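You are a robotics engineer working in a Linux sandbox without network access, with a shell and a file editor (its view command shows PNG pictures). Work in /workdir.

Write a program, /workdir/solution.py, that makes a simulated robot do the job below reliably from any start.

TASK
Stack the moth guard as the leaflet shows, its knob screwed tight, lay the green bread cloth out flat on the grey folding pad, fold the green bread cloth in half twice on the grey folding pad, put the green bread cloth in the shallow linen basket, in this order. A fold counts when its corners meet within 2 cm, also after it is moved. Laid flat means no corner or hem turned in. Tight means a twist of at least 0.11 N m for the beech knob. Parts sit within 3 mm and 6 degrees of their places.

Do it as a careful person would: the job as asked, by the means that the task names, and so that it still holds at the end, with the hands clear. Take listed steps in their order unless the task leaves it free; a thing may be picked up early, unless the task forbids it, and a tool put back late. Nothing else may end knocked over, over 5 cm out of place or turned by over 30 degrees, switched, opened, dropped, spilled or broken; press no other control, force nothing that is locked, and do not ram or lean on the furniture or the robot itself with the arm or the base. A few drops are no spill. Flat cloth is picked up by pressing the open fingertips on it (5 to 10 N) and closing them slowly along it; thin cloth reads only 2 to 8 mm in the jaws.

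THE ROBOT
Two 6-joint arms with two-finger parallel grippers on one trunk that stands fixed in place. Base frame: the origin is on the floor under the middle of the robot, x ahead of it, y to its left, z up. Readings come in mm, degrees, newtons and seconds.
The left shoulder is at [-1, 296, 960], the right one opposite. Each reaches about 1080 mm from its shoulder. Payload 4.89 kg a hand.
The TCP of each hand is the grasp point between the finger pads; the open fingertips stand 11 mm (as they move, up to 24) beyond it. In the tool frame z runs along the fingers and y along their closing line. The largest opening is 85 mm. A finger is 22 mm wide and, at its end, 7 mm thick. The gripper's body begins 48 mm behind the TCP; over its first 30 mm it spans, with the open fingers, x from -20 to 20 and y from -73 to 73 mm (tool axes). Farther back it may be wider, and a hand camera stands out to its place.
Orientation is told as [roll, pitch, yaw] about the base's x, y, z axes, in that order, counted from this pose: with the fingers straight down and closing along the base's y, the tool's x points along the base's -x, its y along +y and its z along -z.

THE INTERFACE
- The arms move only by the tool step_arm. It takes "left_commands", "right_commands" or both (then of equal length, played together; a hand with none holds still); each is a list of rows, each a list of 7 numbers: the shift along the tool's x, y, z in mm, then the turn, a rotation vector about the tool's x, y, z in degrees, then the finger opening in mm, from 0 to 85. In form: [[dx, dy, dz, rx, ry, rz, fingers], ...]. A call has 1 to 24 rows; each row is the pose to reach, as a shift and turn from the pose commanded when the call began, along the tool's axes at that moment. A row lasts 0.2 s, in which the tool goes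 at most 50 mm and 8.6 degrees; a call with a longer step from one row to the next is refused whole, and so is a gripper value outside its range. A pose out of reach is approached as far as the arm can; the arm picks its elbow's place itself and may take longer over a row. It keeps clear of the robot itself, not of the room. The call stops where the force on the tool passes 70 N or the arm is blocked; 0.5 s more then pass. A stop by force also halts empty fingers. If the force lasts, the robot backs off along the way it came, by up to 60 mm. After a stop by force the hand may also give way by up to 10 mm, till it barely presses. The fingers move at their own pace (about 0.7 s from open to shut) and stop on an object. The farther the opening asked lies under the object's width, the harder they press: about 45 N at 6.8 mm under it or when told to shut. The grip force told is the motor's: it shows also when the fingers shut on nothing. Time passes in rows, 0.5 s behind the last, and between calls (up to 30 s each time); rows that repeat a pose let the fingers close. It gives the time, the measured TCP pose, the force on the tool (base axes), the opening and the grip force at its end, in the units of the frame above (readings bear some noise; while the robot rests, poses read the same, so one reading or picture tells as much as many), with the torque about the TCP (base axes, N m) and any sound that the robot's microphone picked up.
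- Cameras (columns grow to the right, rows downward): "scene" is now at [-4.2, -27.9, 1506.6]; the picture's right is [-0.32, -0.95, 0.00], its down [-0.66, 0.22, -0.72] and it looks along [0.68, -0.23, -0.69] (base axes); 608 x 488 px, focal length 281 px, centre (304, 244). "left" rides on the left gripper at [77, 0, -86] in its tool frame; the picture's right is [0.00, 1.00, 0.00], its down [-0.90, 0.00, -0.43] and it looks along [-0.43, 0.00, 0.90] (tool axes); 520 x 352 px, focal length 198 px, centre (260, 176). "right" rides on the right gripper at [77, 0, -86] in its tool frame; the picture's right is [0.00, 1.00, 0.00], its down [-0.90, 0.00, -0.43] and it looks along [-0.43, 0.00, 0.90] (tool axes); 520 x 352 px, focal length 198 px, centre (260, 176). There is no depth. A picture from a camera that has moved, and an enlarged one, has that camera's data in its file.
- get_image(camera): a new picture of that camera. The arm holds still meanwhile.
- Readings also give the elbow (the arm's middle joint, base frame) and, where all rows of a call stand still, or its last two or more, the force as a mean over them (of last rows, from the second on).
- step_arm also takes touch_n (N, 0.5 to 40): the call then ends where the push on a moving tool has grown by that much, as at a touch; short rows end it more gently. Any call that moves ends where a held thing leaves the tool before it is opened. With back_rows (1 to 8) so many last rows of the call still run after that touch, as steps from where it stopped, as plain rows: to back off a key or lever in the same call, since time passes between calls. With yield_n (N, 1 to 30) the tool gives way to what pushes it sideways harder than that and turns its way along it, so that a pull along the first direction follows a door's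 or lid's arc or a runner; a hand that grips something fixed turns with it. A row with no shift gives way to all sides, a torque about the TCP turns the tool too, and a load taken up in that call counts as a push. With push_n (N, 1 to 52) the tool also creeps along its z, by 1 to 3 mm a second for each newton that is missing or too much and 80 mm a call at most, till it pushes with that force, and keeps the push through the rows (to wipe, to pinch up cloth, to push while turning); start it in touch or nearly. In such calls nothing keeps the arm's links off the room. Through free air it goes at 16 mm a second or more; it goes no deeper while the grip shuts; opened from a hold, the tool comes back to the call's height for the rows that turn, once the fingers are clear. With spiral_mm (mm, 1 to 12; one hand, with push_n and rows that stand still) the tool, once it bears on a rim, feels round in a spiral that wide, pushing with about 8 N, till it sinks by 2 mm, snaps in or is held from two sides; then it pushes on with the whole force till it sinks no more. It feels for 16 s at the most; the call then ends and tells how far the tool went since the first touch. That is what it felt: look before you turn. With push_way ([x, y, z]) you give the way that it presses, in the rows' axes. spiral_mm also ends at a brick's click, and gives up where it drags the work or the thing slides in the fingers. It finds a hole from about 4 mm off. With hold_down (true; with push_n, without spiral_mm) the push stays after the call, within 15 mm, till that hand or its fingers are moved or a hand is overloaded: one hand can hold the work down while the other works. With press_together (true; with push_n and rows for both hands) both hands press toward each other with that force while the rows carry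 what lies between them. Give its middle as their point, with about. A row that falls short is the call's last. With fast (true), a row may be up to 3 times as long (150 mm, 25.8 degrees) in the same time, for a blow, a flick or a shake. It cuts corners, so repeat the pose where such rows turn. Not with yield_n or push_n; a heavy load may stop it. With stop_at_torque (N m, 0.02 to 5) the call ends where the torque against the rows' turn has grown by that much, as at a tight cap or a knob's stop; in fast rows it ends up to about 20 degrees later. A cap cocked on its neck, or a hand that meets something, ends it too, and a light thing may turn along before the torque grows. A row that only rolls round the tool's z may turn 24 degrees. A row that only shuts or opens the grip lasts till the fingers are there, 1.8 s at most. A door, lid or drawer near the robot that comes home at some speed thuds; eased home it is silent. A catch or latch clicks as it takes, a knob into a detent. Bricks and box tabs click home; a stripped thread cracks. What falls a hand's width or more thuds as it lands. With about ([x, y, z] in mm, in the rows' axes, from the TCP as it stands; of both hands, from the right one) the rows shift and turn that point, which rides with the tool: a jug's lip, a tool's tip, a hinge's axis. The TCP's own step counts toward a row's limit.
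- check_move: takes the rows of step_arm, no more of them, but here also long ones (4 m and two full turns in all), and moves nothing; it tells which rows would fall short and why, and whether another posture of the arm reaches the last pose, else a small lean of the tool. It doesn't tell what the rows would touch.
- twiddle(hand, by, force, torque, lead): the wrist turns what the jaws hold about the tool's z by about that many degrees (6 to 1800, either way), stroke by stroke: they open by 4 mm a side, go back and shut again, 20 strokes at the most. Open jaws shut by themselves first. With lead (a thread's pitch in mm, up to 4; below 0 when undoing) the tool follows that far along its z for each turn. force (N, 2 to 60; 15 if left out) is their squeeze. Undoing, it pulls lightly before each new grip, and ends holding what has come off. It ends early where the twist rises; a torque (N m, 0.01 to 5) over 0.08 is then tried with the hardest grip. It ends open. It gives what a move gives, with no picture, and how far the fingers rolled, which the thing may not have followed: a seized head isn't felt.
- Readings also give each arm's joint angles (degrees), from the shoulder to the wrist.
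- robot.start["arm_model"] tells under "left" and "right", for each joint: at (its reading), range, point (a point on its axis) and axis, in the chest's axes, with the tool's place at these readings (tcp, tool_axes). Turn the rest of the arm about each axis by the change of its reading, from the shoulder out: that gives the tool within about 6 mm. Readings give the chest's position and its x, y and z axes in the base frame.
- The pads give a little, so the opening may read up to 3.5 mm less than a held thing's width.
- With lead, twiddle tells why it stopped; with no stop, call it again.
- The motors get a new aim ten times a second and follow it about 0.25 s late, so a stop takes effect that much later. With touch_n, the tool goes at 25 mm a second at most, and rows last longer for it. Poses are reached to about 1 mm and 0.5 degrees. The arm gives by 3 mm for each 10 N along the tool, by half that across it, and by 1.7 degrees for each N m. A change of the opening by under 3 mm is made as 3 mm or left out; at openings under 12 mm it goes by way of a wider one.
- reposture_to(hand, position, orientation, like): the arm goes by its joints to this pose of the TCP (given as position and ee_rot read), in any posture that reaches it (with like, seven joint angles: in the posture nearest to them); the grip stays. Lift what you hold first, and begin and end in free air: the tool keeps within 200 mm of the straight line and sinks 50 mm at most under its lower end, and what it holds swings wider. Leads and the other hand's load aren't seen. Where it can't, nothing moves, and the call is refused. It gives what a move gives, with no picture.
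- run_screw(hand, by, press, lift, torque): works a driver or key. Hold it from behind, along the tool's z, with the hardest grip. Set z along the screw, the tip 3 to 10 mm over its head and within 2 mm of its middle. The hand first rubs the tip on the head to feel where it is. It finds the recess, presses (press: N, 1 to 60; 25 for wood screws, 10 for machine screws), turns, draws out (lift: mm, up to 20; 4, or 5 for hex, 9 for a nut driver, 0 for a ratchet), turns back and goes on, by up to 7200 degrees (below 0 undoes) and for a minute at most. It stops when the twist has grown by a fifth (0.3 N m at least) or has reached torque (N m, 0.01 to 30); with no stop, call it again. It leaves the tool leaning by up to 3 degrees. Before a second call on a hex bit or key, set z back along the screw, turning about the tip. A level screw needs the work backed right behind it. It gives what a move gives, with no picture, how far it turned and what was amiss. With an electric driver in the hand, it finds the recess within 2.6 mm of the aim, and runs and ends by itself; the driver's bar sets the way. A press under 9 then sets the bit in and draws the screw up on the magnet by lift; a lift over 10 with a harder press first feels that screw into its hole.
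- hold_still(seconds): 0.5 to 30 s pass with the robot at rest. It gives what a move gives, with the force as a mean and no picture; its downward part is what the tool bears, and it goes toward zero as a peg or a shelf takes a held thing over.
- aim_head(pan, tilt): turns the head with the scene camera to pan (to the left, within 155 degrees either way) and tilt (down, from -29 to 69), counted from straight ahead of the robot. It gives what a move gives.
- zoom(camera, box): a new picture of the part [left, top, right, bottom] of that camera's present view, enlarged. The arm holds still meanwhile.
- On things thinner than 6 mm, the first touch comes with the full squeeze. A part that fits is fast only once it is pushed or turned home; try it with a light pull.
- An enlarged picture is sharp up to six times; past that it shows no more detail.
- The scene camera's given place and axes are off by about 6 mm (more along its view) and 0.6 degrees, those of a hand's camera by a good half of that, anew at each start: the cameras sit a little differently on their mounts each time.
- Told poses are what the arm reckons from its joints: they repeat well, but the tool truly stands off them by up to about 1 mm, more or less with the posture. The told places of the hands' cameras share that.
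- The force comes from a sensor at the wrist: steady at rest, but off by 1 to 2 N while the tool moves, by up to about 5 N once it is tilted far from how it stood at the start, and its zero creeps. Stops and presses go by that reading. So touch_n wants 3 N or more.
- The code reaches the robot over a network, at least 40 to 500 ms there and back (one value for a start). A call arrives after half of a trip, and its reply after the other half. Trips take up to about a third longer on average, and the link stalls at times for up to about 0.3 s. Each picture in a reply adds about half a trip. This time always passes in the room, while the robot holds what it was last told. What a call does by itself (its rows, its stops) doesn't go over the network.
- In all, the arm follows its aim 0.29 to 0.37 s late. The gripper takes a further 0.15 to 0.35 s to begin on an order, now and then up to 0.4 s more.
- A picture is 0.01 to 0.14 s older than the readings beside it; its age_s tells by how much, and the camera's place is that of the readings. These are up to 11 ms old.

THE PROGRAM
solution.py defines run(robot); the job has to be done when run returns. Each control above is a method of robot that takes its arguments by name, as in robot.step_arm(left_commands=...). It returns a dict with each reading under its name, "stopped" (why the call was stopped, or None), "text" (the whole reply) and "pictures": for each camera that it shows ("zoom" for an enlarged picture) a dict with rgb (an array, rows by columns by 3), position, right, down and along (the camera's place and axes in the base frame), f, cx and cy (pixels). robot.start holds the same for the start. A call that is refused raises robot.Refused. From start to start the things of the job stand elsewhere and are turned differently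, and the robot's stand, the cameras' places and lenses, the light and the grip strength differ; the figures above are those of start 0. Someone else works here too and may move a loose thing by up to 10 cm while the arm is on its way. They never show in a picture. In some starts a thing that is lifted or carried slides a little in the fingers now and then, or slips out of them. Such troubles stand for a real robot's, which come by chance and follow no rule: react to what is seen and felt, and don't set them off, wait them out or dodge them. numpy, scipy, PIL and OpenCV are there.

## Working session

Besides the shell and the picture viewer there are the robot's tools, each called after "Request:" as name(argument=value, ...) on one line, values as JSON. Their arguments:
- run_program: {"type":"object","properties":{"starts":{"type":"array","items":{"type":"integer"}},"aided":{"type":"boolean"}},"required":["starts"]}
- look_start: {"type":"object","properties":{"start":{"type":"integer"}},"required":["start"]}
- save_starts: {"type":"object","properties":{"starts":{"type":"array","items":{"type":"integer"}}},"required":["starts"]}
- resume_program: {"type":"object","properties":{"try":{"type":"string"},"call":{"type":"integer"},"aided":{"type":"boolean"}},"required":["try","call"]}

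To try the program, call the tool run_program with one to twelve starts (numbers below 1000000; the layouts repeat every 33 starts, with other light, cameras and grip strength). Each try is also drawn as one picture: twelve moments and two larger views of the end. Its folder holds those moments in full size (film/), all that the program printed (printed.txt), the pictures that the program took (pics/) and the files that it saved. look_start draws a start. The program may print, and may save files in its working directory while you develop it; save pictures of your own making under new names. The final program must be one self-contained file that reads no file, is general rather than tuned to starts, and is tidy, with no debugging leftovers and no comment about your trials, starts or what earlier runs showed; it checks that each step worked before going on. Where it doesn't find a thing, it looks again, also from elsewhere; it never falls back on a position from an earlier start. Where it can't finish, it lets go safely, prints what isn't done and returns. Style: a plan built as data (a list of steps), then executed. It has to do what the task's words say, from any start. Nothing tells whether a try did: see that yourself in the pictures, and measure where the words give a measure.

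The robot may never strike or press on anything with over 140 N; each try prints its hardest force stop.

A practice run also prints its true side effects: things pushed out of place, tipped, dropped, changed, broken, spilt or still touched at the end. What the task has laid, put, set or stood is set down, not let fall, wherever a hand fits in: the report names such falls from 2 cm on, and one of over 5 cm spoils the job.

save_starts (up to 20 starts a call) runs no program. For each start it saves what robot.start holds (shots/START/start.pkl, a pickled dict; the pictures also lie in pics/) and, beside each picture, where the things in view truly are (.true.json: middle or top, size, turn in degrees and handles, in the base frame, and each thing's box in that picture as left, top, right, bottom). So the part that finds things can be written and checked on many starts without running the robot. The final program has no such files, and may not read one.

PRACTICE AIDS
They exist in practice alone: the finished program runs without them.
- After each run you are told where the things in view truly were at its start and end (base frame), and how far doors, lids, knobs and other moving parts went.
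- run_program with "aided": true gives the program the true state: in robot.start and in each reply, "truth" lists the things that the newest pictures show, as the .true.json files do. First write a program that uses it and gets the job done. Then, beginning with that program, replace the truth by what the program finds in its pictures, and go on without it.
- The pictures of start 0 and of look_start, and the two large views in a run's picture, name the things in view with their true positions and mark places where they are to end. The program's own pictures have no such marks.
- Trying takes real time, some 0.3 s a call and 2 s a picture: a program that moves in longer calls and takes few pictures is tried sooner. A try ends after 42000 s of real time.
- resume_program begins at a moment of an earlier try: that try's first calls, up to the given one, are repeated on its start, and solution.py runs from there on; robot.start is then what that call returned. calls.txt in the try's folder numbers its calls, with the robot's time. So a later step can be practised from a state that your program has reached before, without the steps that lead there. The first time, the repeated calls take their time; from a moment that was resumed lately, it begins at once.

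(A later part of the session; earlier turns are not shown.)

```bash
cd /workdir && cat src/g_fold.py src/h_plan.py exp/v1.py exp/cloth.py exp/log.py src/dev.py
```

```text
class Folder(Spreader):
    """Folds the cloth and puts it away. Its near end is slid over the table's edge, so that the jaws get all layers."""

    OVERHANG = 19.0
    GAP = 3.5
    INSET = 15.0
    TOLERANCE = {2: 25, 4: 40}

    def __init__(self, room):
        super().__init__(room)
        self.sizes = {}

    def offer(self, quad, y):
        """Slides the cloth's near end out over the table's edge; gives the width of that end."""
        body, edge = self.body, self.edge
        end = Frame(quad.corners[:2].mean(0), quad.yaw)
        wide = quad.sides[0] > 0.75 * self.side
        across = {h: side * (quad.sides[0] / 2 - 52) for h, side in SIDES.items()} if wide else {"right": 0}
        self.press({h: (end.at(58, a), end.yaw) for h, a in across.items()}, 60 if wide else 85)
        pictures = [body.look(h) for h in across]
        left, right = (near_corner(pictures[-k], quad.corners[k], end.yaw, 1 - 2 * k) for k in (0, 1))
        self.glide(list(across), (left + right) / 2, edge.at(-self.OVERHANG, y), edge.yaw + 90 - bearing(left - right))
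        return norm(left - right)

    def clamp(self, across):
        """Brings the lower fingers up under the overhang and shuts the jaws on it; across maps hands to places."""
        room, body, edge, out = self.room, self.body, self.edge, self.OVERHANG + 14

        def rows(hand, way):
            return [self.lip(hand, edge.at(-x, across[hand], z), opening) for x, z, opening in way]
        under = [(out, -22, 70), (self.OVERHANG, -30, 70), (self.GAP, -30, 70)]
        body.travel({h: room.over(h, *rows(h, [(out, 25, 70)])[0], height=110) + rows(h, under) for h in across})
        rise = [(-20, 60), (-8, 45), (0, 32), (2, 24), (3, 16), (3, 8), (3, 0), (3, 0), (3, 0)]
        body.travel({h: rows(h, [(self.GAP, *stage) for stage in rise]) for h in across})
        self.check_hold(*across)

    def withdraw(self):
        """Opens both hands and draws their lower fingers out from under the hem."""
        ways, back = {}, -self.edge.x
        for hand, side in SIDES.items():
            p, axes = self.body.aim[hand]
            p = p + 13 * side * axes[:, 1]
            ways[hand] = [(p + shift, None, 30) for shift in (0, 0, 0, 40 * back + 6 * UP, 65 * back + 50 * UP)]
        self.body.travel(ways, pace=14)

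    def double(self, quad, y, layers, aside=0.0):
        """Hangs the cloth by its near end, draws its lower half onto the pad and lays the upper half back on that."""
        body, edge, length = self.body, self.edge, quad.sides[1::2].mean() - 3
        width = self.offer(quad, y)
        half = width / 2 - self.INSET

        def move(frame, way, wider=0.0, **options):
            body.travel({h: [self.lip(h, frame.at(x, side * (half + wider), z), 0, frame.yaw) for x, z in way]
                         for h, side in SIDES.items()}, **options)
            self.check_hold(*HANDS)
        self.clamp({h: y + side * half for h, side in SIDES.items()})
        self.splay = {h: 90 for h in HANDS}
        track = Frame(edge.at(0, y), edge.yaw)
        move(track, [(10, 50)])
        move(track, [(10, 50)], 9, touch_n=3, pace=0.6)
        half = max(half, self.span() / 2 - 1)
        move(track, [(46, length - 40), (36, length + 10), (-39, length + 10), (-39, length - 100)], pace=30)
        hem = 275 - 0.655 * length
        move(track, [(56, length - 105), (190, 0.62 * length), (275, 0.48 * length), (245, 0.38 * length),
                     (hem + 110, 0.3 * length), (hem + 68, 0.2 * length)], pace=22)
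        end = Frame(track.at(hem, 0), edge.yaw)
        for way in ([(11, 58)], [(3, 34), (0, 9 + 2 * layers), (-3, 9 + 2 * layers)]):
            left, right = (near_corner(body.look(h), end.at(0, side * width / 2, layers), end.yaw, side)
                           for h, side in SIDES.items())
            end = Frame(at_height((left + right) / 2, self.room.z), bearing(left - right) - 90)
            move(Frame(end.at(self.OVERHANG, aside), end.yaw), way, pace=14)
        self.withdraw()
        self.room.park("left")

    def misfit(self, quad, layers):
        """About how far the corners of the folded cloth are apart, from how much larger it is than it should be."""
        width, depth = self.sizes[layers]
        if layers == 2 and quad.sides[0] < quad.sides[1]:
            width, depth = depth, width
        excess = np.abs(quad.sides - [width, depth, width, depth])
        halved = np.array([width, depth]) < 0.75 * self.side
        return max(norm(excess.reshape(2, 2).max(0) * (1 + halved)), quad.blunt.max(), quad.ragged)

    def inspect(self, layers, outline=None, failure=Undone):
        quad = Quad(outline or self.overview(), self.edge.yaw)
        if self.misfit(quad, layers) > self.TOLERANCE[layers]:
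            raise failure("the corners of the cloth do not meet")
        return quad

    def fold_once(self):
        outline = self.overview()
        if self.bluntness(outline) > self.BLUNT + 1.5:
            raise Undone("the cloth does not lie flat")
        quad = Quad(outline, self.edge.yaw)
        self.sizes[2] = quad.sides[2] + 2, quad.sides[1::2].mean() / 2 - 1
        self.double(quad, -15, 1, aside=-3)
        self.inspect(2)

    def fold_again(self):
        edge, quad = self.edge, self.inspect(2)
        if quad.sides[0] > quad.sides[1]:
            self.press({"right": (quad.middle, quad.yaw)}, 85)
            self.glide(["right"], quad.middle, edge.at(quad.sides[0] / 2 + 18, 40), edge.yaw + 93 - quad.yaw)
            quad = self.inspect(2)
        self.sizes[4] = quad.sides[::2].mean() + 2, quad.sides[1::2].mean() / 2 - 2
        self.double(quad, 72, 2)
        self.inspect(4)

    def stow(self):
        """Carries the folded cloth by the middle of its open end and lays it on the basket's floor."""
        room, body, edge = self.room, self.body, self.edge
        room.find_basket()
        quad = self.inspect(4)
        if edge.local(quad.middle)[1] < -room.pad.half:
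            raise Undone("the cloth has left the pad")
        self.offer(quad, 0)
        self.clamp({"right": 0})
        way = [self.lip("right", edge.at(x, 0, z), lean=lean) for x, z, lean in ((10, 60, 40), (65, 170, 15), (85, 260, 10))]
        body.travel({"right": way + [self.lip("right", room.basket.at(0, -20, 270), lean=10)]}, pace=24)
        room.see_basket(body.look("right"))
        floor, near = Frame(at_height(room.basket.centre, room.z + 5), room.basket.yaw), 40 - quad.sides[1] / 2
        way = [(90, 230, 25), (60, 165, 25), (-10, 105, 18), (near, 45, 20), (near, 15, 22)]
        body.travel({"right": [self.lip("right", floor.at(x, 0, z), 0, floor.yaw, lean) for x, z, lean in way]}, pace=22)
        self.check_hold("right")
        p, axes = body.aim["right"]
        body.travel({"right": [(p - t * (70 * axes[:, 2] + 10 * floor.x), None, 26) for t in (0, 0, 0, 1)]}, pace=12)
        picture = room.view("right", floor.centre, 400, 190)
        room.see_basket(picture)
        quad = self.inspect(4, Outline(picture, floor.at(0, 0, 4)))
        if np.abs(room.basket.local(quad.corners)).max() > room.basket.half:
            raise Undone("the cloth lies over the basket's rim")
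        room.park(*HANDS)


# ---------------------------------------------------------------- the plan

LEAFLET = [RING, CAPSULE, RING, CAPSULE, RING, CAPSULE, RING]
Step = namedtuple("Step", "goal action let_go tries")


def make_plan(room):
    guard, cloth = Guard(room, LEAFLET), Folder(room)
    rest = partial(room.park, *HANDS)
    return [
        Step("measure the hand cameras", room.calibrate, rest, 2),
        Step("find the pad and the basket", room.survey, rest, 3),
        *(Step(f"stack part {number}, a {kind.name}", partial(guard.thread, kind), guard.let_go, 6)
          for number, kind in enumerate(LEAFLET, 1)),
        Step("screw the knob tight", guard.screw_knob, guard.let_go, 6),
        Step("find the table's edge", cloth.feel_edge, cloth.let_go, 3),
        Step("lay the cloth out flat", cloth.flatten, cloth.let_go, 12),
        Step("fold the cloth in half", cloth.fold_once, cloth.let_go, 10),
        Step("fold the cloth in half again", cloth.fold_again, cloth.let_go, 7),
        Step("put the cloth in the basket", cloth.stow, cloth.let_go, 5),
    ]


def execute(plan):
    """Does the steps in order, going back when an earlier result is lost; gives the steps that are not done."""
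    misses, index = [0] * len(plan), 0
    while index < len(plan):
        step = plan[index]
        try:
            step.action()
            index += 1
        except Miss as miss:
            print(f"Could not {step.goal}: {miss}.")
            for _ in range(3):
                with suppress(Miss):
                    step.let_go()
                    break
            misses[index] += 1
            spent = misses[index] >= step.tries
            index -= isinstance(miss, Undone)
            if spent:
                break
    return plan[index:]


def run(robot):
    left = execute(make_plan(Room(Body(robot))))
    print("Not done: " + "; ".join(step.goal for step in left) if left else "The job is done.")
_V=_START%12
Folder.OVERHANG=(18.0,21.0)[_V//6]
_IRON=_V%2; _CARRY='ABK'[_V%3]
def iron(self,quad):
    a,b=quad.corners[2],quad.corners[3]
    for t in (0.1,0.35,0.65,0.9):
        self.press({'right':(a+t*(b-a)-8*heading(quad.yaw),quad.yaw)},38)
        p=self.body.aim['right'][0]; self.body.travel({'right':[(p-4*UP,None,None)]*3+[(p+30*UP,None,None)]})
_fa=Folder.fold_again
def fold_again(self):
    if _IRON: iron(self,self.inspect(2)); say('IRON')
    _fa(self)
Folder.fold_again=fold_again
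def stow(self):
    room, body, edge = self.room, self.body, self.edge
    room.find_basket(); quad=self.inspect(4); say('CARRY',_CARRY)
    angle={'A':180,'B':90,'K':-45}[_CARRY]
    self.press({'right':(quad.middle,quad.yaw-angle/2)},85)
    self.glide(['right'],quad.middle,edge.at(160,20),edge.yaw+angle*1.03-quad.yaw)
    if _CARRY=='K':
        quad=Quad(self.overview(),edge.yaw-45); c=quad.corners[1]
        self.press({'right':(c+75*edge.x,edge.yaw)},60); self.glide(['right'],c,edge.at(-28,0))
        self.OVERHANG=28; length=255-25
    else:
        quad=self.inspect(4); self.OVERHANG=26; self.offer(quad,0); length=quad.sides[1]-22
    body.look('scene',edge.at(50,0),150)
    self.clamp({'right':0})
    way = [self.lip("right", edge.at(x, 0, z), lean=lean) for x, z, lean in ((10, 60, 38), (65, length, 15), (85, length+100, 5))]
    body.travel({"right": way}, pace=24); body.look('scene',self.tip('right')-90*UP,170)
    body.travel({"right": [self.lip("right", room.basket.at(0, -20, length+100), lean=5)]}, pace=24)
    room.see_basket(body.look("right")); inner=room.basket.half-8
    floor=Frame(at_height(room.basket.centre, room.z + 5), room.basket.yaw-45*(_CARRY=='K'))
    if _CARRY=='K':
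        near=-1.414*min(inner-24,100)+25; far=inner*1.414
        way=[(far-20,length+70,5),(far-25,length+12,5),(far-60,length-15,8),(0,0.62*length,12),(near+18,50,15),(near,13,15)]
    else:
        near=-min(inner-20,104)+22
        way=[(inner+35,length+70,5),(inner+35,length+18,5),(inner-50,length+12,8),(-10,0.75*length,12),(near+10,50,15),(near,13,15)]
    rows=[self.lip("right", floor.at(x, 0, z), 0, floor.yaw, lean) for x, z, lean in way]
    body.travel({"right": rows[:4]}, pace=22); body.look('right')
    body.travel({"right": rows[4:]}, pace=16); body.look('right')
    p, axes = body.aim["right"]
    body.travel({"right": [(p,None,18)]*3+[(p - t * (70 * axes[:, 2] + 8 * floor.x), None, 18) for t in (1,)]}, pace=12)
    picture = room.view("right", floor.centre, 400, 190); say('.BASKET')
    c=T3(self); say('END',round(np.linalg.norm(c[:,None]-c,axis=-1).max()),truth(body,'green bread cloth')[0]['lies_open'])
Folder.stow=stow
# cloth only
_LIMIT=3300
_c2=Body.call
def _timed(self,name,**k):
    if _time.time()-_T0>_LIMIT: raise RuntimeError('time')
    return _c2(self,name,**k)
Body.call=_timed
def _run(robot):
    room=Room(Body(robot)); plan=make_plan(room); execute(plan[:2])
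    c=room.pad.at(-70,275); room.posts['guard']=[(*c[:2],room.z+25,40),(*c[:2],room.z+175,35)]
    try: say('LEFT',[s.goal[:12] for s in execute(plan[10:])][:1])
    except RuntimeError: say('TIME')
# ---- dev logging round the real program
import os as _os, traceback as _tb
_START=int(_os.getcwd().split('start')[-1]) if 'start' in _os.getcwd() else -1
print=lambda *a:say('##',*[str(x)[:140] for x in a])
_G={}
def _wrapm(cls,name,after):
    f=getattr(cls,name)
    def g(self,*a,**k):
        r=f(self,*a,**k)
        try: after(self,r,*a)
        except Miss: raise
        except Exception as e: say('logerr',name,repr(e)[:60]) if 'truth' in _G['room'].body.state else None
        return r
    setattr(cls,name,g)
def _near(b,name,p):
    t=truth(b,name)
    return min(t,key=lambda t:norm((np.array(t.get('centre',t.get('top')))-p)[:2])) if t else None
def _cl(self,r,kind,c):
    t=_near(self.body,kind.name,c); e=None if r[0] is None else (r[0]-t['centre'])[:2]
    if e is None or norm(e)>2.5 or t['tilt']>2 or r[1] is not None: say('look',kind.name[-4:],e,'tilt',t['tilt'],r[1])
def _rod(self,r,*a):
    t=truth(self.body,'moth guard foot')[0]; say('.rod',(self.rod-t['centre'])[:2],'tip',self.tip-t['foot_top_z'][1],'tilt',t['tilt'])
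def _scan(self,r,*a): say('.scan',a,self.rod[:2],' '.join(f"{p.kind.name[-4]}{p.score:.2f}" for p in self.loose))
_wrapm(Guard,'close_look',_cl); _wrapm(Guard,'sight_rod',_rod); _wrapm(Guard,'scan',_scan)
_wrapm(Guard,'grasp',lambda s,r,k,*a:say('.grasp',r[2]-s.room.z,s.body.width('left')-2*k.radius*s.scale))
_wrapm(Guard,'thread',lambda s,r,k:say('.top',len(s.stacked),s.top-s.base,s.scale))
def _knob(s,r):
    b=s.body; zoom_at(b,'scene',b.scene,at_height(s.rod,s.top-70),150); say('GUARD done')
    k,f=truth(b,'beech knob')[0],truth(b,'moth guard foot')[0]; say('knob',k['foot_top_z'][0]-f['foot_top_z'][1],np.array(k['centre'])-f['centre'])
_wrapm(Guard,'screw_knob',_knob)
def _room(s,r,b): _G['room']=s
_wrapm(Room,'__init__',_room)
def _sv(s,r): say('.offset',*s.body.camera_offset.values()); say('.grey folding pad',s.pad.centre); say('.PAD',s.pad.yaw); say('.basket',s.basket.centre)
_wrapm(Room,'survey',_sv); _wrapm(Room,'sweep',lambda s,r,*a:say('.SWEEP'))
_wrapm(Room,'see_basket',lambda s,r,*a:say('.see_basket',r,s.basket.centre,s.basket.yaw,s.basket.half,s.basket.score))
_wrapm(Cloth,'feel_edge',lambda s,r:(_G.update(C=s),say('.edge',s.room.pad.local(s.edge.centre),s.edge.yaw-s.room.pad.yaw,s.room.pad.half,list(s.lean.values()))))
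def T3(C):
    c=np.array(truth(C.body,'green bread cloth')[0]['own_corners']); return np.c_[C.edge.local(c),c[:,2]-C.room.z]
def snap(s,tag,z=250):
    t=truth(s.body,'green bread cloth')
    if not t: return say(tag)
    t=t[0]; c=np.array(t['own_corners'])
    say(tag,*[f"{h[0]}{np.argmin(np.linalg.norm(c-s.tip(h),axis=1))}/{np.linalg.norm(c-s.tip(h),axis=1).min():.0f}" for h in HANDS if s.body.opening[h]==0])
_wrapm(Spreader,'take_lowest',lambda s,r,*a:snap(s,f'took {s.span():.0f}',350))
_wrapm(Spreader,'stretch',lambda s,r,*a:snap(s,f'str {s.span():.0f}',250))
def _q(q): return (q.sides.round(),'sk%.0f bl%.0f rg%.0f'%(q.skew,q.blunt.max(),q.ragged))
def _fl(s,r,o):
    q=Quad(o,s.edge.yaw); t=truth(s.body,'green bread cloth')
    say('FLAT' if r<s.BLUNT else 'open',t[0]['lies_open'] if t else '',*((q.blunt.round(),*(_q(q)+(q.hemmed,) if r>99 else ()),'z',int(T3(s)[:,2].max()) if t else '') if o.area>90000 else ()))
_wrapm(Spreader,'bluntness',_fl); _wrapm(Spreader,'smooth',lambda s,r,*a:say('smooth'))
_sc=sheet_cover
def sheet_cover(*a):
    r=_sc(*a); say('cover %.1f'%r); return r
def _mf(s,r,q,n):
    say('FOLD',n,'est %.0f'%r,*_q(q))
    c=T3(s); d=np.linalg.norm(c[:,None]-c,axis=-1)[np.triu_indices(4,1)]
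    say('   true',np.sort(d)[:2].round() if n==2 else round(d.max()),(c-c.mean(0)*(n==4))[:,:2].round())
_wrapm(Folder,'misfit',_mf)
_wrapm(Folder,'clamp',lambda s,r,a:say('.clamp',[s.body.width(h) for h in a]))
_nc=near_corner
def near_corner(p,guess,yaw,side):
    r=_nc(p,guess,yaw,side); C=_G['C']
    if truth(C.body,'green bread cloth'):
        d=T3(C)[:,:2]-C.edge.local(r); say('.corner',side,(C.edge.local(r)-C.edge.local(guess)).round(),d[(np.linalg.norm(d,axis=1)<40)&(T3(C)[:,2]<30)].round())
    return r
_run=run
def run(robot):
    try: _run(robot)
    except Exception: say('CRASH',_tb.format_exc()[-700:])

# ---- dev helpers
import time as _time, json as _json
_T0=_time.time()
def _fmt(x):
    if isinstance(x,(np.ndarray,list,tuple)):
        try: return str(np.round(np.array(x,float),1).tolist()).replace(' ','').replace('.0,',',').replace('.0]',']')
        except Exception: return str(x)
    if isinstance(x,(float,np.floating)): return f"{x:.2f}"
    return str(x)
def say(*a):
    with open('log.txt','a') as f: f.write(f"[{_time.time()-_T0:4.0f}|{_N[0]}|{_N[1]:.0f}s] "+' '.join(_fmt(x) for x in a)+'\n')
_N=[0,0.0]
_call=Body.call
def _logged(self,name,**kw):
    r=_call(self,name,**kw)
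    _N[0]+=1; _N[1]=self.state.get('time_s',0)
    rec={'n':_N[0],'name':name,'opt':{k:v for k,v in kw.items() if 'commands' not in k}}
    rec.update({k:v for k,v in r.items() if k not in('pictures','text')})
    with open('calls.jsonl','a') as f: f.write(_json.dumps(rec,default=lambda o:np.asarray(o).tolist())+'\n')
    for t in {t['name'] for t in r.get('truth') or []}: _SEEN[t]=[x for x in r['truth'] if x['name']==t]
    for k,p in r['pictures'].items():
        nm=f"p{_N[0]:03d}_{kw.get('camera',k)[0]}{'z' if k=='zoom' else ''}"
        cv2.imwrite(nm+'.png',np.ascontiguousarray(p['rgb'][...,::-1]))
        meta={a:b for a,b in p.items() if a!='rgb'}; meta['truth']=r.get('truth'); meta['offset']=self.camera_offset.get(kw.get('camera')); meta['hand']=kw.get('camera'); meta['state']={a:b for a,b in self.state.items() if a.startswith(('left_','right_'))}
        _json.dump(meta,open(nm+'.json','w'),default=lambda o:np.asarray(o).tolist())
    if r['stopped'] and 'asked' not in r['stopped']: say('STOP',name,r['stopped'][:150])
    for k,v in r.items():
        if 'out of reach' in k or 'itself' in k: say('SHORT',k[:30],str(v)[:110])
    return r
Body.call=_logged
_SEEN={}
def truth(b,name):
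    t=[t for t in b.state.get('truth',[]) if t['name']==name]
    if t: _SEEN[name]=t
    return t or _SEEN.get(name,[])
def brief(b,h,tag=''):
    s=b.state
    say(tag,h[0],'p',s[h+'_position'],'F',s[h+'_wrist_force'],'w',s[h+'_grip_width'],'gf',s[h+'_grip_force'],[l[:70] for l in s['text'].split('\n') if not l.startswith(('left_','right_','chest','head','time_s','left joints','right joints','taken','stopped in','stops so'))])
def cloth(b,tag=''):
    for t in truth(b,'green bread cloth'):
        c=np.array(t['own_corners'])
        say(tag,'open',t['lies_open'],'top',t['top_z'],c,'sides',[int(norm(c[i]-c[(i+1)%4])) for i in range(4)])
        return c
def zoom_at(b,cam,ref,p,half):
    c=ref.pixel(p); h=ref.f*half/((np.array(p)-ref.position)@ref.axes[2]); asp=ref.size[0]/ref.size[1]
    box=[c[0]-h*asp,c[1]-h,c[0]+h*asp,c[1]+h]
    box=[float(np.clip(v,0,ref.size[i%2])) for i,v in enumerate(box)]
    return Picture(b.call('zoom',camera=cam,box=box)['pictures']['zoom'])
def true_pad(b):
    f=truth(b,'moth guard foot')[0]; z0=f['foot_top_z'][0]-8.5
    p=truth(b,'grey folding pad')
    if p: return np.array(p[0]['top']),p[0]['yaw']+90
    t=truth(b,'moth guard board')[0]; yaw=t['yaw']+90
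    return at_height(np.array(t['centre'])+heading(yaw)*45-heading(yaw+90)*346,z0),yaw
_init=Body.__init__
def _init2(self,robot):
    for h in HANDS+("scene",):
        if h not in robot.start['pictures']: robot.start['pictures'][h]=robot.get_image(camera=h)['pictures'][h]
    _init(self,robot)
Body.__init__=_init2
```

```bash
cd /workdir && cat src/d_outline.py src/b_room.py; cat tools/res.sh tools/trace.py tools/calls.py tools/logs.sh tools/dev.sh tools/final.sh tools/lib.py tools/tops.py
```

```text
# ---------------------------------------------------------------- seeing the cloth

class Corner:
    """A true corner of the cloth with the hems that leave it, anticlockwise (+1) and clockwise (-1)."""

    def __init__(self, tip, hems):
        self.tip, self.hems = tip, hems
        self.way = {s: unit(h[min(len(h) - 1, 22)] - tip) for s, h in hems.items()}
        self.inward = unit(self.way[1] + self.way[-1])
        self.length = {s: 2.0 * (len(h) - 1) for s, h in hems.items()}


class Outline:
    """The cloth from above: its rim every 2 mm, which parts of that are hem, and its true corners."""

    def __init__(self, picture, centre):
        plan = self.plan = Plan(picture, centre, 340)
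        light, over_red, over_blue = log_colours(plan.rgb)
        green = over_red + 0.45 * over_blue
        middle = plan.seen & (np.abs(plan.xy - centre[:2]).max(-1) < 215)
        plain = np.percentile(green[middle], 20)
        tinted = green[middle & (green > plain + 0.14)]
        full = np.median(tinted) if tinted.size > 500 else plain + 0.3
        self.green = (green - plain) / (full - plain)
        self.light = light
        dyed = opened((self.green > 0.45) & plan.seen, 1)
        dyed = ndimage.binary_propagation(opened(self.green > 0.7, 4) & plan.seen, mask=closed(dyed, 9)) & dyed
        self.mask = ndimage.binary_fill_holes(largest(closed(dyed, 13)))
        self.area = float(self.mask.sum())
        self.corners = []
        if self.area < 3000:
            return
        self.whole = not (ndimage.binary_dilation(self.mask, iterations=3) & ~plan.seen).any()
        self.middle = plan.xy[self.mask].mean(0)
        self.stripes = self.mask & opened(self.green < 0.4, 2)
        self.rim = self._trace()
        self.hem = self._hem_contrast()
        self.corners = self._find_corners()

    def _trace(self):
        found, _ = cv2.findContours(self.mask.astype(np.uint8), cv2.RETR_EXTERNAL, cv2.CHAIN_APPROX_NONE)
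        rim = found[0][:, 0].astype(float)
        if cv2.contourArea(found[0], True) < 0:
            rim = rim[::-1]
        rim = ndimage.gaussian_filter1d(rim, 1.5, axis=0, mode="wrap")
        loop = np.vstack([rim, rim[:1]])
        run = np.r_[0, np.cumsum(np.linalg.norm(np.diff(loop, axis=0), axis=1))]
        marks = np.linspace(0, run[-1], int(run[-1] / 2), endpoint=False)
        return np.stack([np.interp(marks, run, loop[:, k]) for k in (0, 1)], -1) + self.plan.origin

    def _hem_contrast(self):
        """How plainly the stitched line of a hem runs beside each point of the rim."""
        smooth = ndimage.gaussian_filter1d(self.rim, 2.0, axis=0, mode="wrap")
        ahead = np.roll(smooth, -2, 0) - np.roll(smooth, 2, 0)
        inward = left_of(ahead) / np.maximum(np.linalg.norm(ahead, axis=1, keepdims=True), 1e-6)
        depths = np.arange(2.0, 18.1, 0.5)
        strip = sample(self.light, smooth[:, None] + inward[:, None] * depths[:, None] - self.plan.origin)
        line = np.minimum(strip[:, :-14], strip[:, 14:]) - strip[:, 7:-7]
        line = ndimage.median_filter(ndimage.maximum_filter1d(line, 3, axis=1), (9, 1), mode="wrap")
        return line.max(1)

    def _find_corners(self):
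        rim, count = self.rim, len(self.rim)
        ahead, behind = np.roll(rim, -12, 0) - np.roll(rim, -2, 0), np.roll(rim, 2, 0) - np.roll(rim, 12, 0)
        bend = np.degrees(np.arctan2((left_of(behind) * ahead).sum(1), (behind * ahead).sum(1)))
        jut = np.linalg.norm(rim - (np.roll(rim, 6, 0) + np.roll(rim, -6, 0)) / 2, axis=1) * np.sign(bend)
        peaks = np.flatnonzero((jut == ndimage.maximum_filter1d(jut, 15, mode="wrap")) & (bend > 58) & (bend < 122))
        kinks = (np.abs(bend) > 33) & (np.abs(jut) == ndimage.maximum_filter1d(np.abs(jut), 9, mode="wrap"))
        hemmed = self.hem > 0.035
        lost = ~ndimage.minimum_filter1d(ndimage.maximum_filter1d(hemmed, 13, mode="wrap"), 13, mode="wrap")
        corners = []
        for peak in peaks:
            hems = {}
            for sense in (1, -1):
                order = (peak + sense * np.arange(min(count - 1, 190))) % count
                stops = np.flatnonzero((kinks | lost)[order[8:]])
                end = 8 + stops[0] if len(stops) else len(order) - 1
                near = np.flatnonzero(kinks[order[end:end + 8]])
                end += near[0] if len(near) else 0
                if end >= 16 and hemmed[order[7:16]].mean() > 0.6:
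                    hems[sense] = rim[order[:end + 1]]
            if len(hems) == 2:
                corner = Corner(rim[peak], hems)
                spot = np.linalg.norm(self.plan.xy - corner.tip - 52 * corner.inward, axis=-1) < 36
                if self.stripes[spot].mean() > 0.06:
                    corners.append(corner)
        return corners


class Quad:
    """Four straight sides fitted to an outline. Seen toward a bearing, its corners are listed anticlockwise
    from the near left one, and its sides from the near one."""

    def __init__(self, outline, toward):
        rim = outline.rim
        yaw = toward + wrap(cv2.minAreaRect(rim.astype(np.float32))[2] - toward, 90)
        normals = np.array([heading(yaw + turned)[:2] for turned in (180, 270, 0, 90)])
        offsets = (rim @ normals.T).max(0)
        for _ in range(6):
            apart = rim @ normals.T - offsets
            owner = np.argmax(apart, 1)
            for k in range(4):
                weights = (owner == k) / (1 + (apart[:, k] / 4) ** 2) + 1e-9
                across = np.linalg.eigh(np.cov(rim.T, aweights=weights, bias=True))[1][:, 0]
                normals[k] = across * np.sign(across @ normals[k])
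                offsets[k] = np.average(rim, 0, weights) @ normals[k]
        self.corners = np.array([at_height(np.linalg.lstsq(normals[[k - 1, k]], offsets[[k - 1, k]], rcond=None)[0],
                                           outline.plan.z) for k in range(4)])
        self.sides = np.linalg.norm(np.roll(self.corners, -1, 0) - self.corners, axis=1)
        self.middle = self.corners.mean(0)
        self.yaw = bearing(self.corners[0] - self.corners[1]) - 90
        self.skew = abs(norm(self.corners[0] - self.corners[2]) - norm(self.corners[1] - self.corners[3]))
        self.tips = np.array([at_height(self._tip(rim, corner[:2]), outline.plan.z) for corner in self.corners])
        self.blunt = np.array([np.linalg.norm(rim - tip[:2], axis=1).min() for tip in self.tips])
        self.ragged = np.abs((rim @ normals.T - offsets).max(1)).max()
        self.hemmed = min(((outline.hem > 0.035) & (owner == k)).sum() / (1 + (owner == k).sum()) for k in range(4))

    @staticmethod
    def _tip(rim, corner):
        """Where the stretches of the rim on both sides of a corner would meet."""
        nearest = np.argmin(np.linalg.norm(rim - corner, axis=1))
        runs = [rim[(nearest + sense * np.arange(9, 32)) % len(rim)] for sense in (1, -1)]
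        normals = [np.linalg.eigh(np.cov(run.T))[1][:, 0] for run in runs]
        return corner + np.linalg.lstsq(normals, [n @ (run.mean(0) - corner) for n, run in zip(normals, runs)], 0.2)[0]


def cloth_edge(picture, start, end, outward, within):
    """How far outward of a line on the table the cloth's edge runs."""
    offsets = np.arange(-within, within, 0.5)
    pixels = picture.pixel(np.linspace(start, end, 25)[:, None] + offsets[:, None] * outward)
    seen = sample(np.pad(picture.free, 1).astype(float), pixels + 1) > 0.99
    green = np.where(seen, sample(tint(picture.rgb, "green"), pixels), np.nan)[:, seen.any(0)]
    if green.shape[1] > 20:
        green = np.nanpercentile(green, 65, axis=0)
        dyed = ndimage.binary_opening(green > np.percentile(green, 93) - 0.17, iterations=3)
        if dyed.any() and not dyed[-8:].any():
            return offsets[seen.any(0)][dyed].max()
    raise Miss("the edge of the cloth is not where it should be")


def near_corner(picture, guess, yaw, side):
    """Where the cloth's near corner on a side lies, seen toward a bearing."""
    ahead, outward = heading(yaw), side * heading(yaw + 90)
    for first, last, within in ((10, 60, 42), (5, 30, 16)):
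        guess = guess - ahead * cloth_edge(picture, guess - first * outward, guess - last * outward, -ahead, within)
        guess = guess + outward * cloth_edge(picture, guess + 6 * ahead, guess + 30 * ahead, outward, within)
    return guess


def hanging_cloth(pictures, grip, floor):
    """The points, 3 mm apart, within a few mm of which all the pictures show cloth hanging under a grip."""
    steps = np.arange(-150, 151, 3.0)
    points = np.stack(np.meshgrid(grip[0] + steps, grip[1] + steps, np.arange(floor, grip[2] - 30, 3.0)), -1)
    filled = np.ones(points.shape[:3], bool)
    for picture in pictures:
        green, over_red = tint(picture.rgb, "green"), log_colours(picture.rgb)[1]
        dyed = (green > np.median(green[picture.free]) + 0.12) & (over_red > np.median(over_red[picture.free]) + 0.04)
        cloth = cv2.dilate(closed(opened(dyed, 1), 11).astype(np.uint8), disc(3)) > 0
        pixels = np.rint(picture.pixel(points[filled])).astype(int)
        column, row = np.clip(pixels, 0, picture.size - 1).T
        filled[filled] = cloth[row, column] & (pixels[:, 0] == column) & (pixels[:, 1] == row)
    return points[largest(filled)]


def sheet_cover(picture, left, right):
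    """How much of a cloth's lower part is seen under each of two grips that hold it up."""
    across, down = np.meshgrid(np.arange(-220, 221, 4.0), np.arange(0, 430, 4.0))
    points = (left + right) / 2 + across[..., None] * unit(right - left) - down[..., None] * UP
    green = sample(blurred(tint(picture.rgb, "green"), 1.5), picture.pixel(points))
    plain, full = np.median(green[down > 370]), np.percentile(green[(np.abs(across) < 90) & (np.abs(down - 70) < 35)], 60)
    cloth = closed(opened(green > plain + max(0.1, (full - plain) / 2), 1), 6)
    return min(cloth[(np.abs(across - 95 * side) < 28) & (np.abs(down - 215) < 35)].mean() for side in (1, -1))


# ---------------------------------------------------------------- the table and what stands on it

class Room:
    """The table, pad and basket; what a hand must keep clear of is listed as upright posts (x, y, top, radius)."""

    def __init__(self, body):
        self.body = body
        self.z = np.mean([body.pose(h)[0][2] for h in HANDS]) - 320
        self.pad = self.basket = None
        self.posts = {}

    def clearance(self, hand, p, axes, opening, ignore=()):
        """The gap in mm between a hand at a pose and the nearest thing."""
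        balls = self.body.reach[hand].balls(np.asarray(p, float), axes, opening)
        gap = (balls[:, 2] - balls[:, 3])[balls[:, 3] > 15].min() - self.z
        posts = [post for name, group in self.posts.items() if name not in ignore for post in group]
        if posts:
            posts = np.array(posts, float)
            beside = np.linalg.norm(balls[:, None, :2] - posts[:, :2], axis=-1) - posts[:, 3]
            above = balls[:, 2:3] - posts[:, 2]
            apart = np.where((beside > 0) & (above > 0), np.hypot(beside, above), np.maximum(beside, above))
            gap = min(gap, (apart - balls[:, 3:]).min())
        return float(gap)

    def ease(self, hand, poses, opening, ignore=()):
        """The least of spare reach and clearance over some poses; below zero they will not do."""
        return min(min(self.body.reach[hand].margin(p, axes), self.clearance(hand, p, axes, opening, ignore))
                   for p, axes in poses)

    def twist(self, hand, pose):
        """How far the wrist has to roll to get to a pose."""
        solve = self.body.reach[hand].solve
        return abs(solve(*pose)[1][6] - solve(*self.body.aim[hand])[1][6])

    def over(self, hand, p, axes, opening=None, height=225):
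        """Waypoints up to a height above the table, across and down to a pose."""
        here, facing = self.body.aim[hand]
        stops = []
        for place, turned, wide in ((here, facing, None), (p, axes, opening)):
            if place[2] < self.z + height - 10:
                stops.append((self.body.reach[hand].nearest(at_height(place, self.z + height), turned), turned, wide))
        return self.body.route(hand, stops + [(p, axes, opening)])

    def hop(self, hand, p, axes, opening=None, height=225, **options):
        return self.body.travel({hand: self.over(hand, p, axes, opening, height)}, **options)

    def park(self, *hands):
        """Takes hands out of the way, each in front of its own shoulder."""
        ways = {}
        for hand in hands:
            reach = self.body.reach[hand]
            place = at_height(reach.base + [380, -60 * reach.side, 0], self.z + 330)
            if norm(self.body.aim[hand][0] - place) > 40:
                ways[hand] = self.over(hand, place, tool_axes(0), 85)
        if ways:
            self.body.travel(ways)

    def view(self, hand, point, distance, radius=None, leans=(-6, 4, -16, 14, -26, 24, -38, 36), yaws=range(-180, 180, 30)):
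        """A picture of a point from as nearly above as the hand gets."""
        poses = []
        for lean in leans:
            for yaw in yaws:
                axes = tool_axes(yaw, lean)
                camera = self.body.camera(hand, (np.zeros(3), axes))[0]
                pose = point - distance * (axes @ unit([-0.115, 0, 1])) - camera, axes
                cost = abs(lean + 6) + 0.08 * self.twist(hand, pose) - 10 * min(0, self.ease(hand, [pose], 85) - 8)
                poses.append((cost, pose))
        self.hop(hand, *min(poses, key=lambda option: option[0])[1], 85)
        return self.body.look(hand, point, radius) if radius else self.body.look(hand)

    def sweep(self, point, height=450):
        """Two enlarged pictures from one place of the right hand's camera that together show the whole pad."""
        body, pictures = self.body, []
        stances = [tool_axes(self.pad.yaw, lean) for lean in (-8, 12)]
        stances = [(body.camera("right", (np.zeros(3), axes))[0], axes) for axes in stances]
        eye = point - 95 * self.pad.x + height * UP
        for camera, axes in 2 * stances:
            eye = body.reach["right"].nearest(eye - camera, axes, 8) + camera
        for (camera, axes), ahead in zip(stances, (-135, 100)):
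            self.hop("right", eye - camera, axes, 85)
            pictures.append(body.look("right", point + ahead * self.pad.x, 195))
        return pictures

    def green_heaps(self, picture, near, half):
        """The middles of green patches on the table, the largest first."""
        plan = Plan(picture, at_height(near, self.z + 30), half, 4.0)
        green = tint(plan.rgb, "green")
        mask = plan.seen & (green - ndimage.median_filter(green[::8, ::8], 15).repeat(8, 0).repeat(8, 1)
                            [:len(green), :len(green)] > 0.14)
        labels, count = ndimage.label(opened(closed(mask, 3), 4))
        patches = sorted((plan.xy[labels == k + 1] for k in range(count)), key=len, reverse=True)
        return [patch for patch in patches if len(patch) > 250]

    def calibrate(self):
        """Finds where the hand cameras sit, from their own fingers seen against several backgrounds."""
        body = self.body
        self.park(*HANDS)
        views = {h: [body.first[h]] for h in HANDS}
        body.camera_offset = {h: np.zeros(3) for h in HANDS}
        for yaw in (110, 55, -50, 0):
            body.travel({h: [(None, tool_axes(yaw * body.reach[h].side), 85)] for h in HANDS})
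            for hand in HANDS:
                views[hand].append((body.look(hand), body.pose(hand), body.width(hand)))
        body.camera_offset = {h: camera_offset(views[h]) for h in HANDS}

    def survey(self):
        """Finds the table's height, the pad under the cloth and the basket."""
        self.park(*HANDS)
        heaps = self.green_heaps(self.body.look("scene"), np.array([520.0, 0, 0]), 680)
        ahead = [np.array([760.0, y, self.z]) for y in (-300, -80, -520)]
        for near in [at_height(heap.mean(0), self.z) for heap in heaps[:2]] + ahead:
            pictures = [self.view("right", near + [-70, y, 0], 500, leans=(0, 10, 20, 30), yaws=(0,)) for y in (0, -240)]
            z = table_height(pictures, near, self.z + np.arange(-130, 130, 4.0))
            pad = Square(pictures[0], at_height(near, z), 190, (390, 490), "slate")
            heaps = self.green_heaps(pictures[0], pad.centre, 300)
            if pad.score > 0.2 and heaps:
                break
        else:
            raise Miss("the pad with the cloth is not in sight")
        self.posts["cloth"] = [(*xy, z + 85, 16) for xy in heaps[0][::24]]
        self.z = z
        self.z = self.touch(pad)
        pad = self.pad = Square(pictures[0], at_height(pad.centre, self.z), 40, (390, 490), "slate")
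        self.posts["leaflet"] = [(*pad.at(pad.half + back, y)[:2], self.z + top, 30) for y in range(-304, 305, 38)
                                 for back, top in ((-50, 60), (-25, 130), (0, 200), (30, 280))]
        self.basket = Frame(pad.at(0, -pad.half - 160, BASKET_HEIGHT), pad.yaw)
        if not self.see_basket(pictures[1]):
            self.find_basket()
        self.park("right")

    def see_basket(self, picture):
        """Notes where the basket is, if a picture shows it."""
        basket = Square(picture, self.basket.centre, 190, (220, 315), "brown")
        if basket.score < 0.38:
            return False
        self.basket = basket
        edge = np.linspace(-1, 1, 17) * basket.half
        self.posts["basket"] = [(*basket.at(*xy)[:2], self.z + BASKET_HEIGHT + 5, 9) for along in edge
                                for side in edge[[0, -1]] for xy in ((along, side), (side, along))]
        return True

    def find_basket(self):
        for shift in ((0, 0), (-80, 60), (80, -60), (-60, -120)):
            if self.see_basket(self.view("right", self.basket.at(*shift), 400)):
                return
        raise Miss("the basket is not in sight")

    def touch(self, pad):
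        """The pad's height, felt on a bare spot."""
        axes = tool_axes(0)
        spots = [pad.at(x, y, finger_length(0)) for x in (-180, -120, -50) for y in range(-120, 121, 40)]
        spot = max(spots, key=lambda p: self.ease("right", [(p, axes)], 0))
        self.hop("right", spot + 24 * UP, axes, 0)
        if not self.body.go("right", spot - 48 * UP, touch_n=3, pace=2)["stopped"]:
            raise Miss("the pad is not where it was seen")
        return self.body.pose("right")[0][2] - finger_length(0)
#!/bin/bash
# res.sh rundir exp/X.py : dev build with the room of an earlier try
cd /workdir; python3 - $1 <<'P' > exp/_room.py
import sys,re
L=open(f'runs/{sys.argv[1]}/log.txt').read()
g=lambda p:re.search(p,L).group(1)
print("_R=dict(off=[%s],pad=%s,yaw=%s,basket=%s)"%(g(r'offset (.*)').replace(' ',','),g(r'grey folding pad (\[.*?\])'),g(r'PAD (\S+)'),g(r'basket (\[.*?\])')))
print('''def setup(robot):
    b=Body(robot); room=Room(b); b.camera_offset=dict(zip(HANDS,np.array(_R['off'],float)))
    def sq(c,yaw,half):
        q=Square.__new__(Square); q.centre=np.array(c,float); q.yaw=yaw; q.half=half; q.x,q.y=heading(yaw),heading(yaw+90); return q
    room.pad=pad=sq(_R['pad'],_R['yaw'],220); room.z=pad.centre[2]; room.basket=sq(_R['basket'],0,130)
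    say('offset',*b.camera_offset.values()); say('grey folding pad',pad.centre); say('PAD',pad.yaw); say('basket',room.basket.centre)
    f=truth(b,'moth guard foot'); c=f[0]['centre'] if f else room.pad.at(-45,275)
    room.posts['guard']=[(*c[:2],room.z+25,35),(*c[:2],room.z+175,26)]
    b.scene=b.look('scene')
    for h in HANDS:
        if b.width(h)<12: b.opening[h]=0
    return b,room''')
P
tools/dev.sh exp/_room.py "${@:2}"
import sys,json,re,math
import numpy as np
# trace.py DIR lo hi : true corners (edge frame) whenever they change
d=sys.argv[1]; lo,hi=int(sys.argv[2]),int(sys.argv[3]); L=open(d+'/log.txt').read()
g=lambda p:re.search(p,L)
c=np.array(eval(g(r'grey folding pad (\[.*?\])').group(1))); yaw=float(g(r'PAD (\S+)').group(1))
m=g(r'\.edge (\[.*?\]) (\S+)'); e=np.array(eval(m.group(1)))
R=lambda a:np.array([[math.cos(math.radians(a)),math.sin(math.radians(a))],[-math.sin(math.radians(a)),math.cos(math.radians(a))]])
o=c[:2]+e@R(yaw); yaw+=float(m.group(2))
loc=lambda p:np.c_[(np.array(p)[:,:2]-o)@R(yaw).T,np.array(p)[:,2]-c[2]]
last=None
for l in open(d+'/calls.jsonl'):
    r=json.loads(l)
    t=[t for t in r.get('truth') or [] if t['name']=='green bread cloth']
    if not t or not lo<=r['n']<=hi: continue
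    q=loc(t[0]['own_corners'])
    if last is None or np.abs(q-last).max()>1.6:
        print(r['n'],' '.join('%d,%d,%d'%tuple(np.rint(p)) for p in q),'|',int(t[0]['top_z']-c[2])); last=q
import sys,json
d=sys.argv[1]; lo=int(sys.argv[2]) if len(sys.argv)>2 else 0; hi=int(sys.argv[3]) if len(sys.argv)>3 else 9999
for l in open(d+'/calls.jsonl'):
    r=json.loads(l)
    if not lo<=r['n']<=hi: continue
    ex={k[:110]:str(v)[:160] for k,v in r.items() if not k.startswith(('left_','right_','chest','head','time_s','left joints','right joints','taken','truth','opt','name','stopped')) and k!='n' and 'times;' not in k}
    if len(sys.argv)<=2 and not ex: continue
    print(r['n'],r['name'],r.get('time_s'),r['opt'] if r['name']!='zoom' else '',ex or '',r.get('stopped') or '',*[f"{h[0]}:{r[h+'_position']} {r[h+'_ee_rot']} F{r[h+'_wrist_force']} w{r[h+'_grip_width']} g{r[h+'_grip_force']}".replace(', ',',') for h in('left','right') if h+'_position' in r and len(sys.argv)>2 and (len(sys.argv)<5 or sys.argv[4]==h[0])])
#!/bin/bash
# logs.sh NNN [pattern] : short logs (lines with a leading dot are detail; pattern selects instead)
cd /workdir; r=$1; date
for d in runs/${r}*; do echo -n "== ${d##*start} $(tail -1 $d/log.txt | cut -d']' -f1) "; if [ -n "$2" ]; then grep -E "$2" $d/log.txt; else grep -v "\] \.\|STOP\|took\| str " $d/log.txt; fi | sed 's/^\[ *[0-9]*|\([0-9]*\)|[0-9]*s\]/\1/; s/Could not [^:]*://; s/the //g; s/  */ /g' | cut -c1-${W:-60} | awk '{k=$0; sub(/^[0-9]+/,"",k); if(k!=p)print; p=k}' | paste -sd'|'; done
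#!/bin/bash
cd /workdir; tools/mk.sh src/a_base.py src/c_see.py src/d_outline.py src/b_room.py src/e_guard.py src/f_cloth.py src/g_fold.py src/h_plan.py src/dev.py exp/log.py "$@"; date
#!/bin/bash
cd /workdir; tools/mk.sh src/a_base.py src/c_see.py src/d_outline.py src/b_room.py src/e_guard.py src/f_cloth.py src/g_fold.py src/h_plan.py; date
import json,glob,os,sys,pickle
import numpy as np, cv2
def load(*parts):
    g={}
    for p in parts: exec(compile(open('/workdir/src/'+p).read(),p,'exec'),g)
    return g
def pic(g,f):
    m=json.load(open(f[:-4]+'.json')); m['rgb']=cv2.imread(f)[...,::-1]
    p=g['Picture'](m); p.meta=m
    if m.get('offset') is not None:
        st=m['state']; h=m['hand']; ax=g['Rotation'].from_euler('xyz',st[h+'_ee_rot'],degrees=True).as_matrix()@g['FINGERS_DOWN']
        p.position=p.position+ax@m['offset']; p.hide_hand(np.array(st[h+'_position']),ax,st[h+'_grip_width'])
    return p
def tile(ims,cols,out='/workdir/view/a.png',scale=1):
    ims=[i if i.ndim==3 else np.dstack([i]*3) for i in ims]
    h=max(i.shape[0] for i in ims); w=max(i.shape[1] for i in ims)
    ims=[np.pad(i,((0,h-i.shape[0]),(0,w-i.shape[1]),(0,0))) for i in ims]
    while len(ims)%cols: ims.append(ims[0]*0)
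    im=np.vstack([np.hstack(ims[i:i+cols]) for i in range(0,len(ims),cols)]).astype(np.uint8)
    if scale!=1: im=cv2.resize(im,None,fx=scale,fy=scale,interpolation=cv2.INTER_AREA)
    cv2.imwrite(out,im[...,::-1])
def label(im,t,y=14):
    cv2.putText(im,t,(3,y),0,0.45,(0,0,0),3); cv2.putText(im,t,(3,y),0,0.45,(255,255,0),1); return im
def things(s):
    T={}
    for c in ['scene','left','right']:
        for x in json.load(open(f'/workdir/shots/{s%33}/pics/000_{c}.true.json'))['things']:
            T[(x['name'],tuple(x.get('centre',x.get('top'))))]=x
    o={}
    for k,x in T.items(): o.setdefault(k[0],[]).append(x)
    return o
import sys; sys.path.insert(0,'/workdir/tools')
from lib import *
g=load('a_base.py','c_see.py','d_outline.py'); globals().update(g)
# tops.py cols scale files...
ims=[]
fs=[]
for a in sys.argv[3:]:
    if os.path.isdir(a):
        fs+=[f"{a}/p{int(l.split('|')[1]):03d}_rz.png" for l in open(a+'/log.txt') if 'SWEEP' in l]
    else: fs.append(a)
for f in fs:
    d=os.path.dirname(f); n=int(os.path.basename(f)[1:4]); p=[pic(g,f'{d}/p{k:03d}_rz.png') for k in (n-2,n)]
    import re
    c=np.array(eval(re.search(r'grey folding pad (\[.*?\])',open(d+'/log.txt').read()).group(1)))
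    o=Outline(p,c+[0,0,5]); im=o.plan.rgb.copy()
    P=lambda q:tuple(np.rint(q-o.plan.origin).astype(int).tolist())
    if o.area>3000:
        for q,h in list(zip(o.rim,o.hem))[::2]: cv2.circle(im,P(q),1,(255,0,0) if h>0.035 else (0,0,255),-1)
        for k in o.corners: cv2.circle(im,P(k.tip),9,(255,255,0),2)
    im=np.ascontiguousarray(im.transpose(1,0,2)[::-1,::-1][60:-60,60:-60])
    ims.append(label(cv2.resize(im,None,fx=float(sys.argv[2]),fy=float(sys.argv[2]),interpolation=cv2.INTER_AREA),d.split('start')[1]+' '+os.path.basename(f)[1:4]))
tile(ims,int(sys.argv[1]))
```

```bash
cd /workdir && ls -d runs/033*; for s in 420:196:202 421:250:254 425:218:222 427:234:238; do IFS=: read a b c <<< $s; echo == $a; grep -E "SHORT|CARRY|basket|PAD|\.edge" runs/033_start$a/log.txt | cut -c1-200 | head -12; python3 tools/calls.py runs/033_start$a $b $c r | cut -c1-330; done
```

```text
runs/033_start420
runs/033_start421
runs/033_start422
runs/033_start423
runs/033_start424
runs/033_start425
runs/033_start426
runs/033_start427
runs/033_start428
runs/033_start429
runs/033_start430
runs/033_start431
== 420
[  38|21|29s] .see_basket True [871.6,-534.6,788.8] 15.00 123.00 0.55
[  42|22|34s] .PAD 5.00
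[  42|22|34s] .basket [871.6,-534.6,788.8]
[  68|33|62s] .edge [-234.3,0.4] 0.60 219.00 [48,48]
[1629|174|370s] .see_basket True [873.4,-540.2,788.8] 15.00 123.00 0.64
[1635|178|377s] CARRY A
[1805|199|423s] .see_basket True [872.8,-537.1,788.8] 15.00 123.00 0.44
[1820|200|426s] SHORT right hand out of reach, appro row 4 (row 4: joint 3 at its end (1 is at the shoulder); short by 11.0 mm and 1.0 degrees)
[1820|200|426s] ## Could not put the cloth in the basket: a hand did not reach its place.
[1902|207|444s] .see_basket True [873,-536.9,788.8] 15.00 123.00 0.65
[1908|211|450s] ## Could not put the cloth in the basket: the corners of the cloth do not meet.
196 step_arm 418.6 {}   r:[712.3,-187.1,1027.6] [-4.7,0.0,95.6] F[0.2,-0.6,0.3] w3.9 g37.4
197 zoom None   
198 step_arm 423.3 {}   r:[877.2,-558.5,1073.2] [-4.8,0.3,95.6] F[-0.3,-0.5,0.1] w3.9 g37.6
199 get_image None {'camera': 'right'}  
200 step_arm 425.6 {} {'right hand out of reach, approached as far as the arm can': 'row 4 (row 4: joint 3 at its end (1 is at the shoulder); short by 11.0 mm and 1.0 degrees)'}  r:[937.2,-531.6,1040.8] [-4.8,0.3,99.6] F[0.3,-0.8,0.4] w3.9 g37.8
201 step_arm 427.0 {}   r:[934.5,-531.9,1092.9] [-11.8,2.2,94.8] F[-0.4,-0.6,0.8] w3.9 g37.7
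202 step_arm 431.0 {}   r:[772.5,-185.9,1256.2] [-10.5,-2.5,95.4] F[0.3,-0.6,0.8] w3.9 g37.6
== 421
[  37|21|28s] .see_basket True [801.2,-671.3,787.4] -2.00 129.00 0.58
[  42|22|33s] .PAD 1.00
[  42|22|33s] .basket [801.2,-671.3,787.4]
[  69|33|61s] .edge [-234.4,-0.5] 0.29 219.00 [48,48]
[1766|228|456s] .see_basket True [807.2,-677.3,787.4] -2.00 129.00 0.68
[1773|232|463s] CARRY B
[1905|252|501s] .see_basket True [801.3,-679.9,787.4] -2.00 129.00 0.46
[1921|253|504s] SHORT right hand out of reach, appro row 6 (row 6: joint 3 at its end (1 is at the shoulder); short by 9.0 mm and 0.0 degrees)
[1921|253|504s] ## Could not put the cloth in the basket: a hand did not reach its place.
[2004|260|524s] .see_basket True [804.5,-679.8,787.4] -2.00 126.00 0.65
[2009|264|529s] ## Could not put the cloth in the basket: the corners of the cloth do not meet.
250 zoom None   
251 step_arm 501.4 {}   r:[804.2,-697.3,1075.9] [-4.9,0.3,91.1] F[-1.0,0.0,-0.2] w3.2 g38.6
252 get_image None {'camera': 'right'}  
253 step_arm 504.0 {} {'right hand out of reach, approached as far as the arm can': 'row 6 (row 6: joint 3 at its end (1 is at the shoulder); short by 9.0 mm and 0.0 degrees)'}  r:[909.4,-687.7,1024.8] [-4.8,0.4,88.9] F[-0.9,-0.2,0.1] w3.2 g38.6
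254 step_arm 505.3 {}   r:[905.3,-687.4,1091.1] [-15.1,4.7,90.1] F[-1.7,-0.6,0.0] w3.2 g38.7
== 425
[  43|21|30s] .see_basket True [862.8,-566,790.7] 5.00 123.00 0.57
[  47|22|35s] .PAD 6.00
[  47|22|35s] .basket [862.8,-566,790.7]
[  73|33|62s] .edge [-235.4,-0.3] -0.10 219.00 [48,48]
[1678|197|414s] .see_basket True [866.3,-568.6,790.7] 5.00 120.00 0.68
[1685|201|422s] CARRY K
[1811|220|459s] .see_basket True [866.2,-565.4,790.7] 5.00 120.00 0.55
[1821|221|461s] SHORT right hand out of reach, appro row 2 (row 2: joint 3 at its end (1 is at the shoulder); short by 18.0 mm and 6.0 degrees)
[1821|221|461s] ## Could not put the cloth in the basket: a hand did not reach its place.
[1897|228|480s] .see_basket True [866.4,-565.2,790.7] 5.00 120.00 0.70
[1903|232|485s] ## Could not put the cloth in the basket: the corners of the cloth do not meet.
218 zoom None   
219 step_arm 458.8 {}   r:[866.0,-589.6,1145.4] [-4.7,0.4,95.6] F[-0.3,-0.2,-0.3] w4.0 g22.1
220 get_image None {'camera': 'right'}  
221 step_arm 460.8 {} {'right hand out of reach, approached as far as the arm can': 'row 2 (row 2: joint 3 at its end (1 is at the shoulder); short by 18.0 mm and 6.0 degrees)'}  r:[881.7,-599.7,1133.0] [-5.1,0.4,88.6] F[0.3,-0.3,-0.3] w4.0 g21.6
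222 step_arm 461.9 {}   r:[881.8,-598.6,1095.6] [-3.6,1.2,95.8] F[-0.9,-0.5,-0.1] w4.0 g22.0
== 427
[  42|21|34s] .see_basket True [943.9,-551.3,779] 6.00 123.00 0.53
[  47|22|39s] .PAD 6.00
[  47|22|39s] .basket [943.9,-551.3,779]
[  74|33|68s] .edge [-234.1,0.4] 0.48 219.00 [48,48]
[1787|196|441s] .see_basket True [953,-550,779] 7.00 120.00 0.64
[1794|200|450s] CARRY B
[1841|211|472s] ## Could not put the cloth in the basket: the edge of the cloth is not where it should be.
[1855|214|482s] .see_basket True [953.6,-552.7,779] 7.00 120.00 0.64
[1863|218|491s] CARRY B
[2000|237|535s] SHORT right hand out of reach, appro row 17 (row 17: joint 3 at its end (1 is at the shoulder); short by 19.0 mm and 0.0 degrees)
[2000|237|535s] ## Could not put the cloth in the basket: a hand did not reach its place.
[2090|244|556s] .see_basket True [953.8,-552.5,779] 6.00 120.00 0.63
234 step_arm 526.4 {}   r:[618.2,-243.7,751.1] [-48.2,0.0,96.6] F[2.0,3.7,3.3] w7.9 g5.1
235 step_arm 530.1 {}   r:[721.5,-231.3,1018.9] [-5.1,0.2,96.3] F[-1.0,0.3,-0.3] w4.3 g36.4
236 zoom None   
237 step_arm 535.1 {} {'right hand out of reach, approached as far as the arm can': 'row 17 (row 17: joint 3 at its end (1 is at the shoulder); short by 19.0 mm and 0.0 degrees)'}  r:[929.0,-538.7,1060.2] [-5.1,0.1,96.3] F[-0.1,0.8,0.2] w4.3 g36.2
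238 step_arm 536.3 {}   r:[926.7,-537.6,1081.9] [-11.6,2.6,95.6] F[0.4,1.1,-0.5] w4.3 g36.3
```

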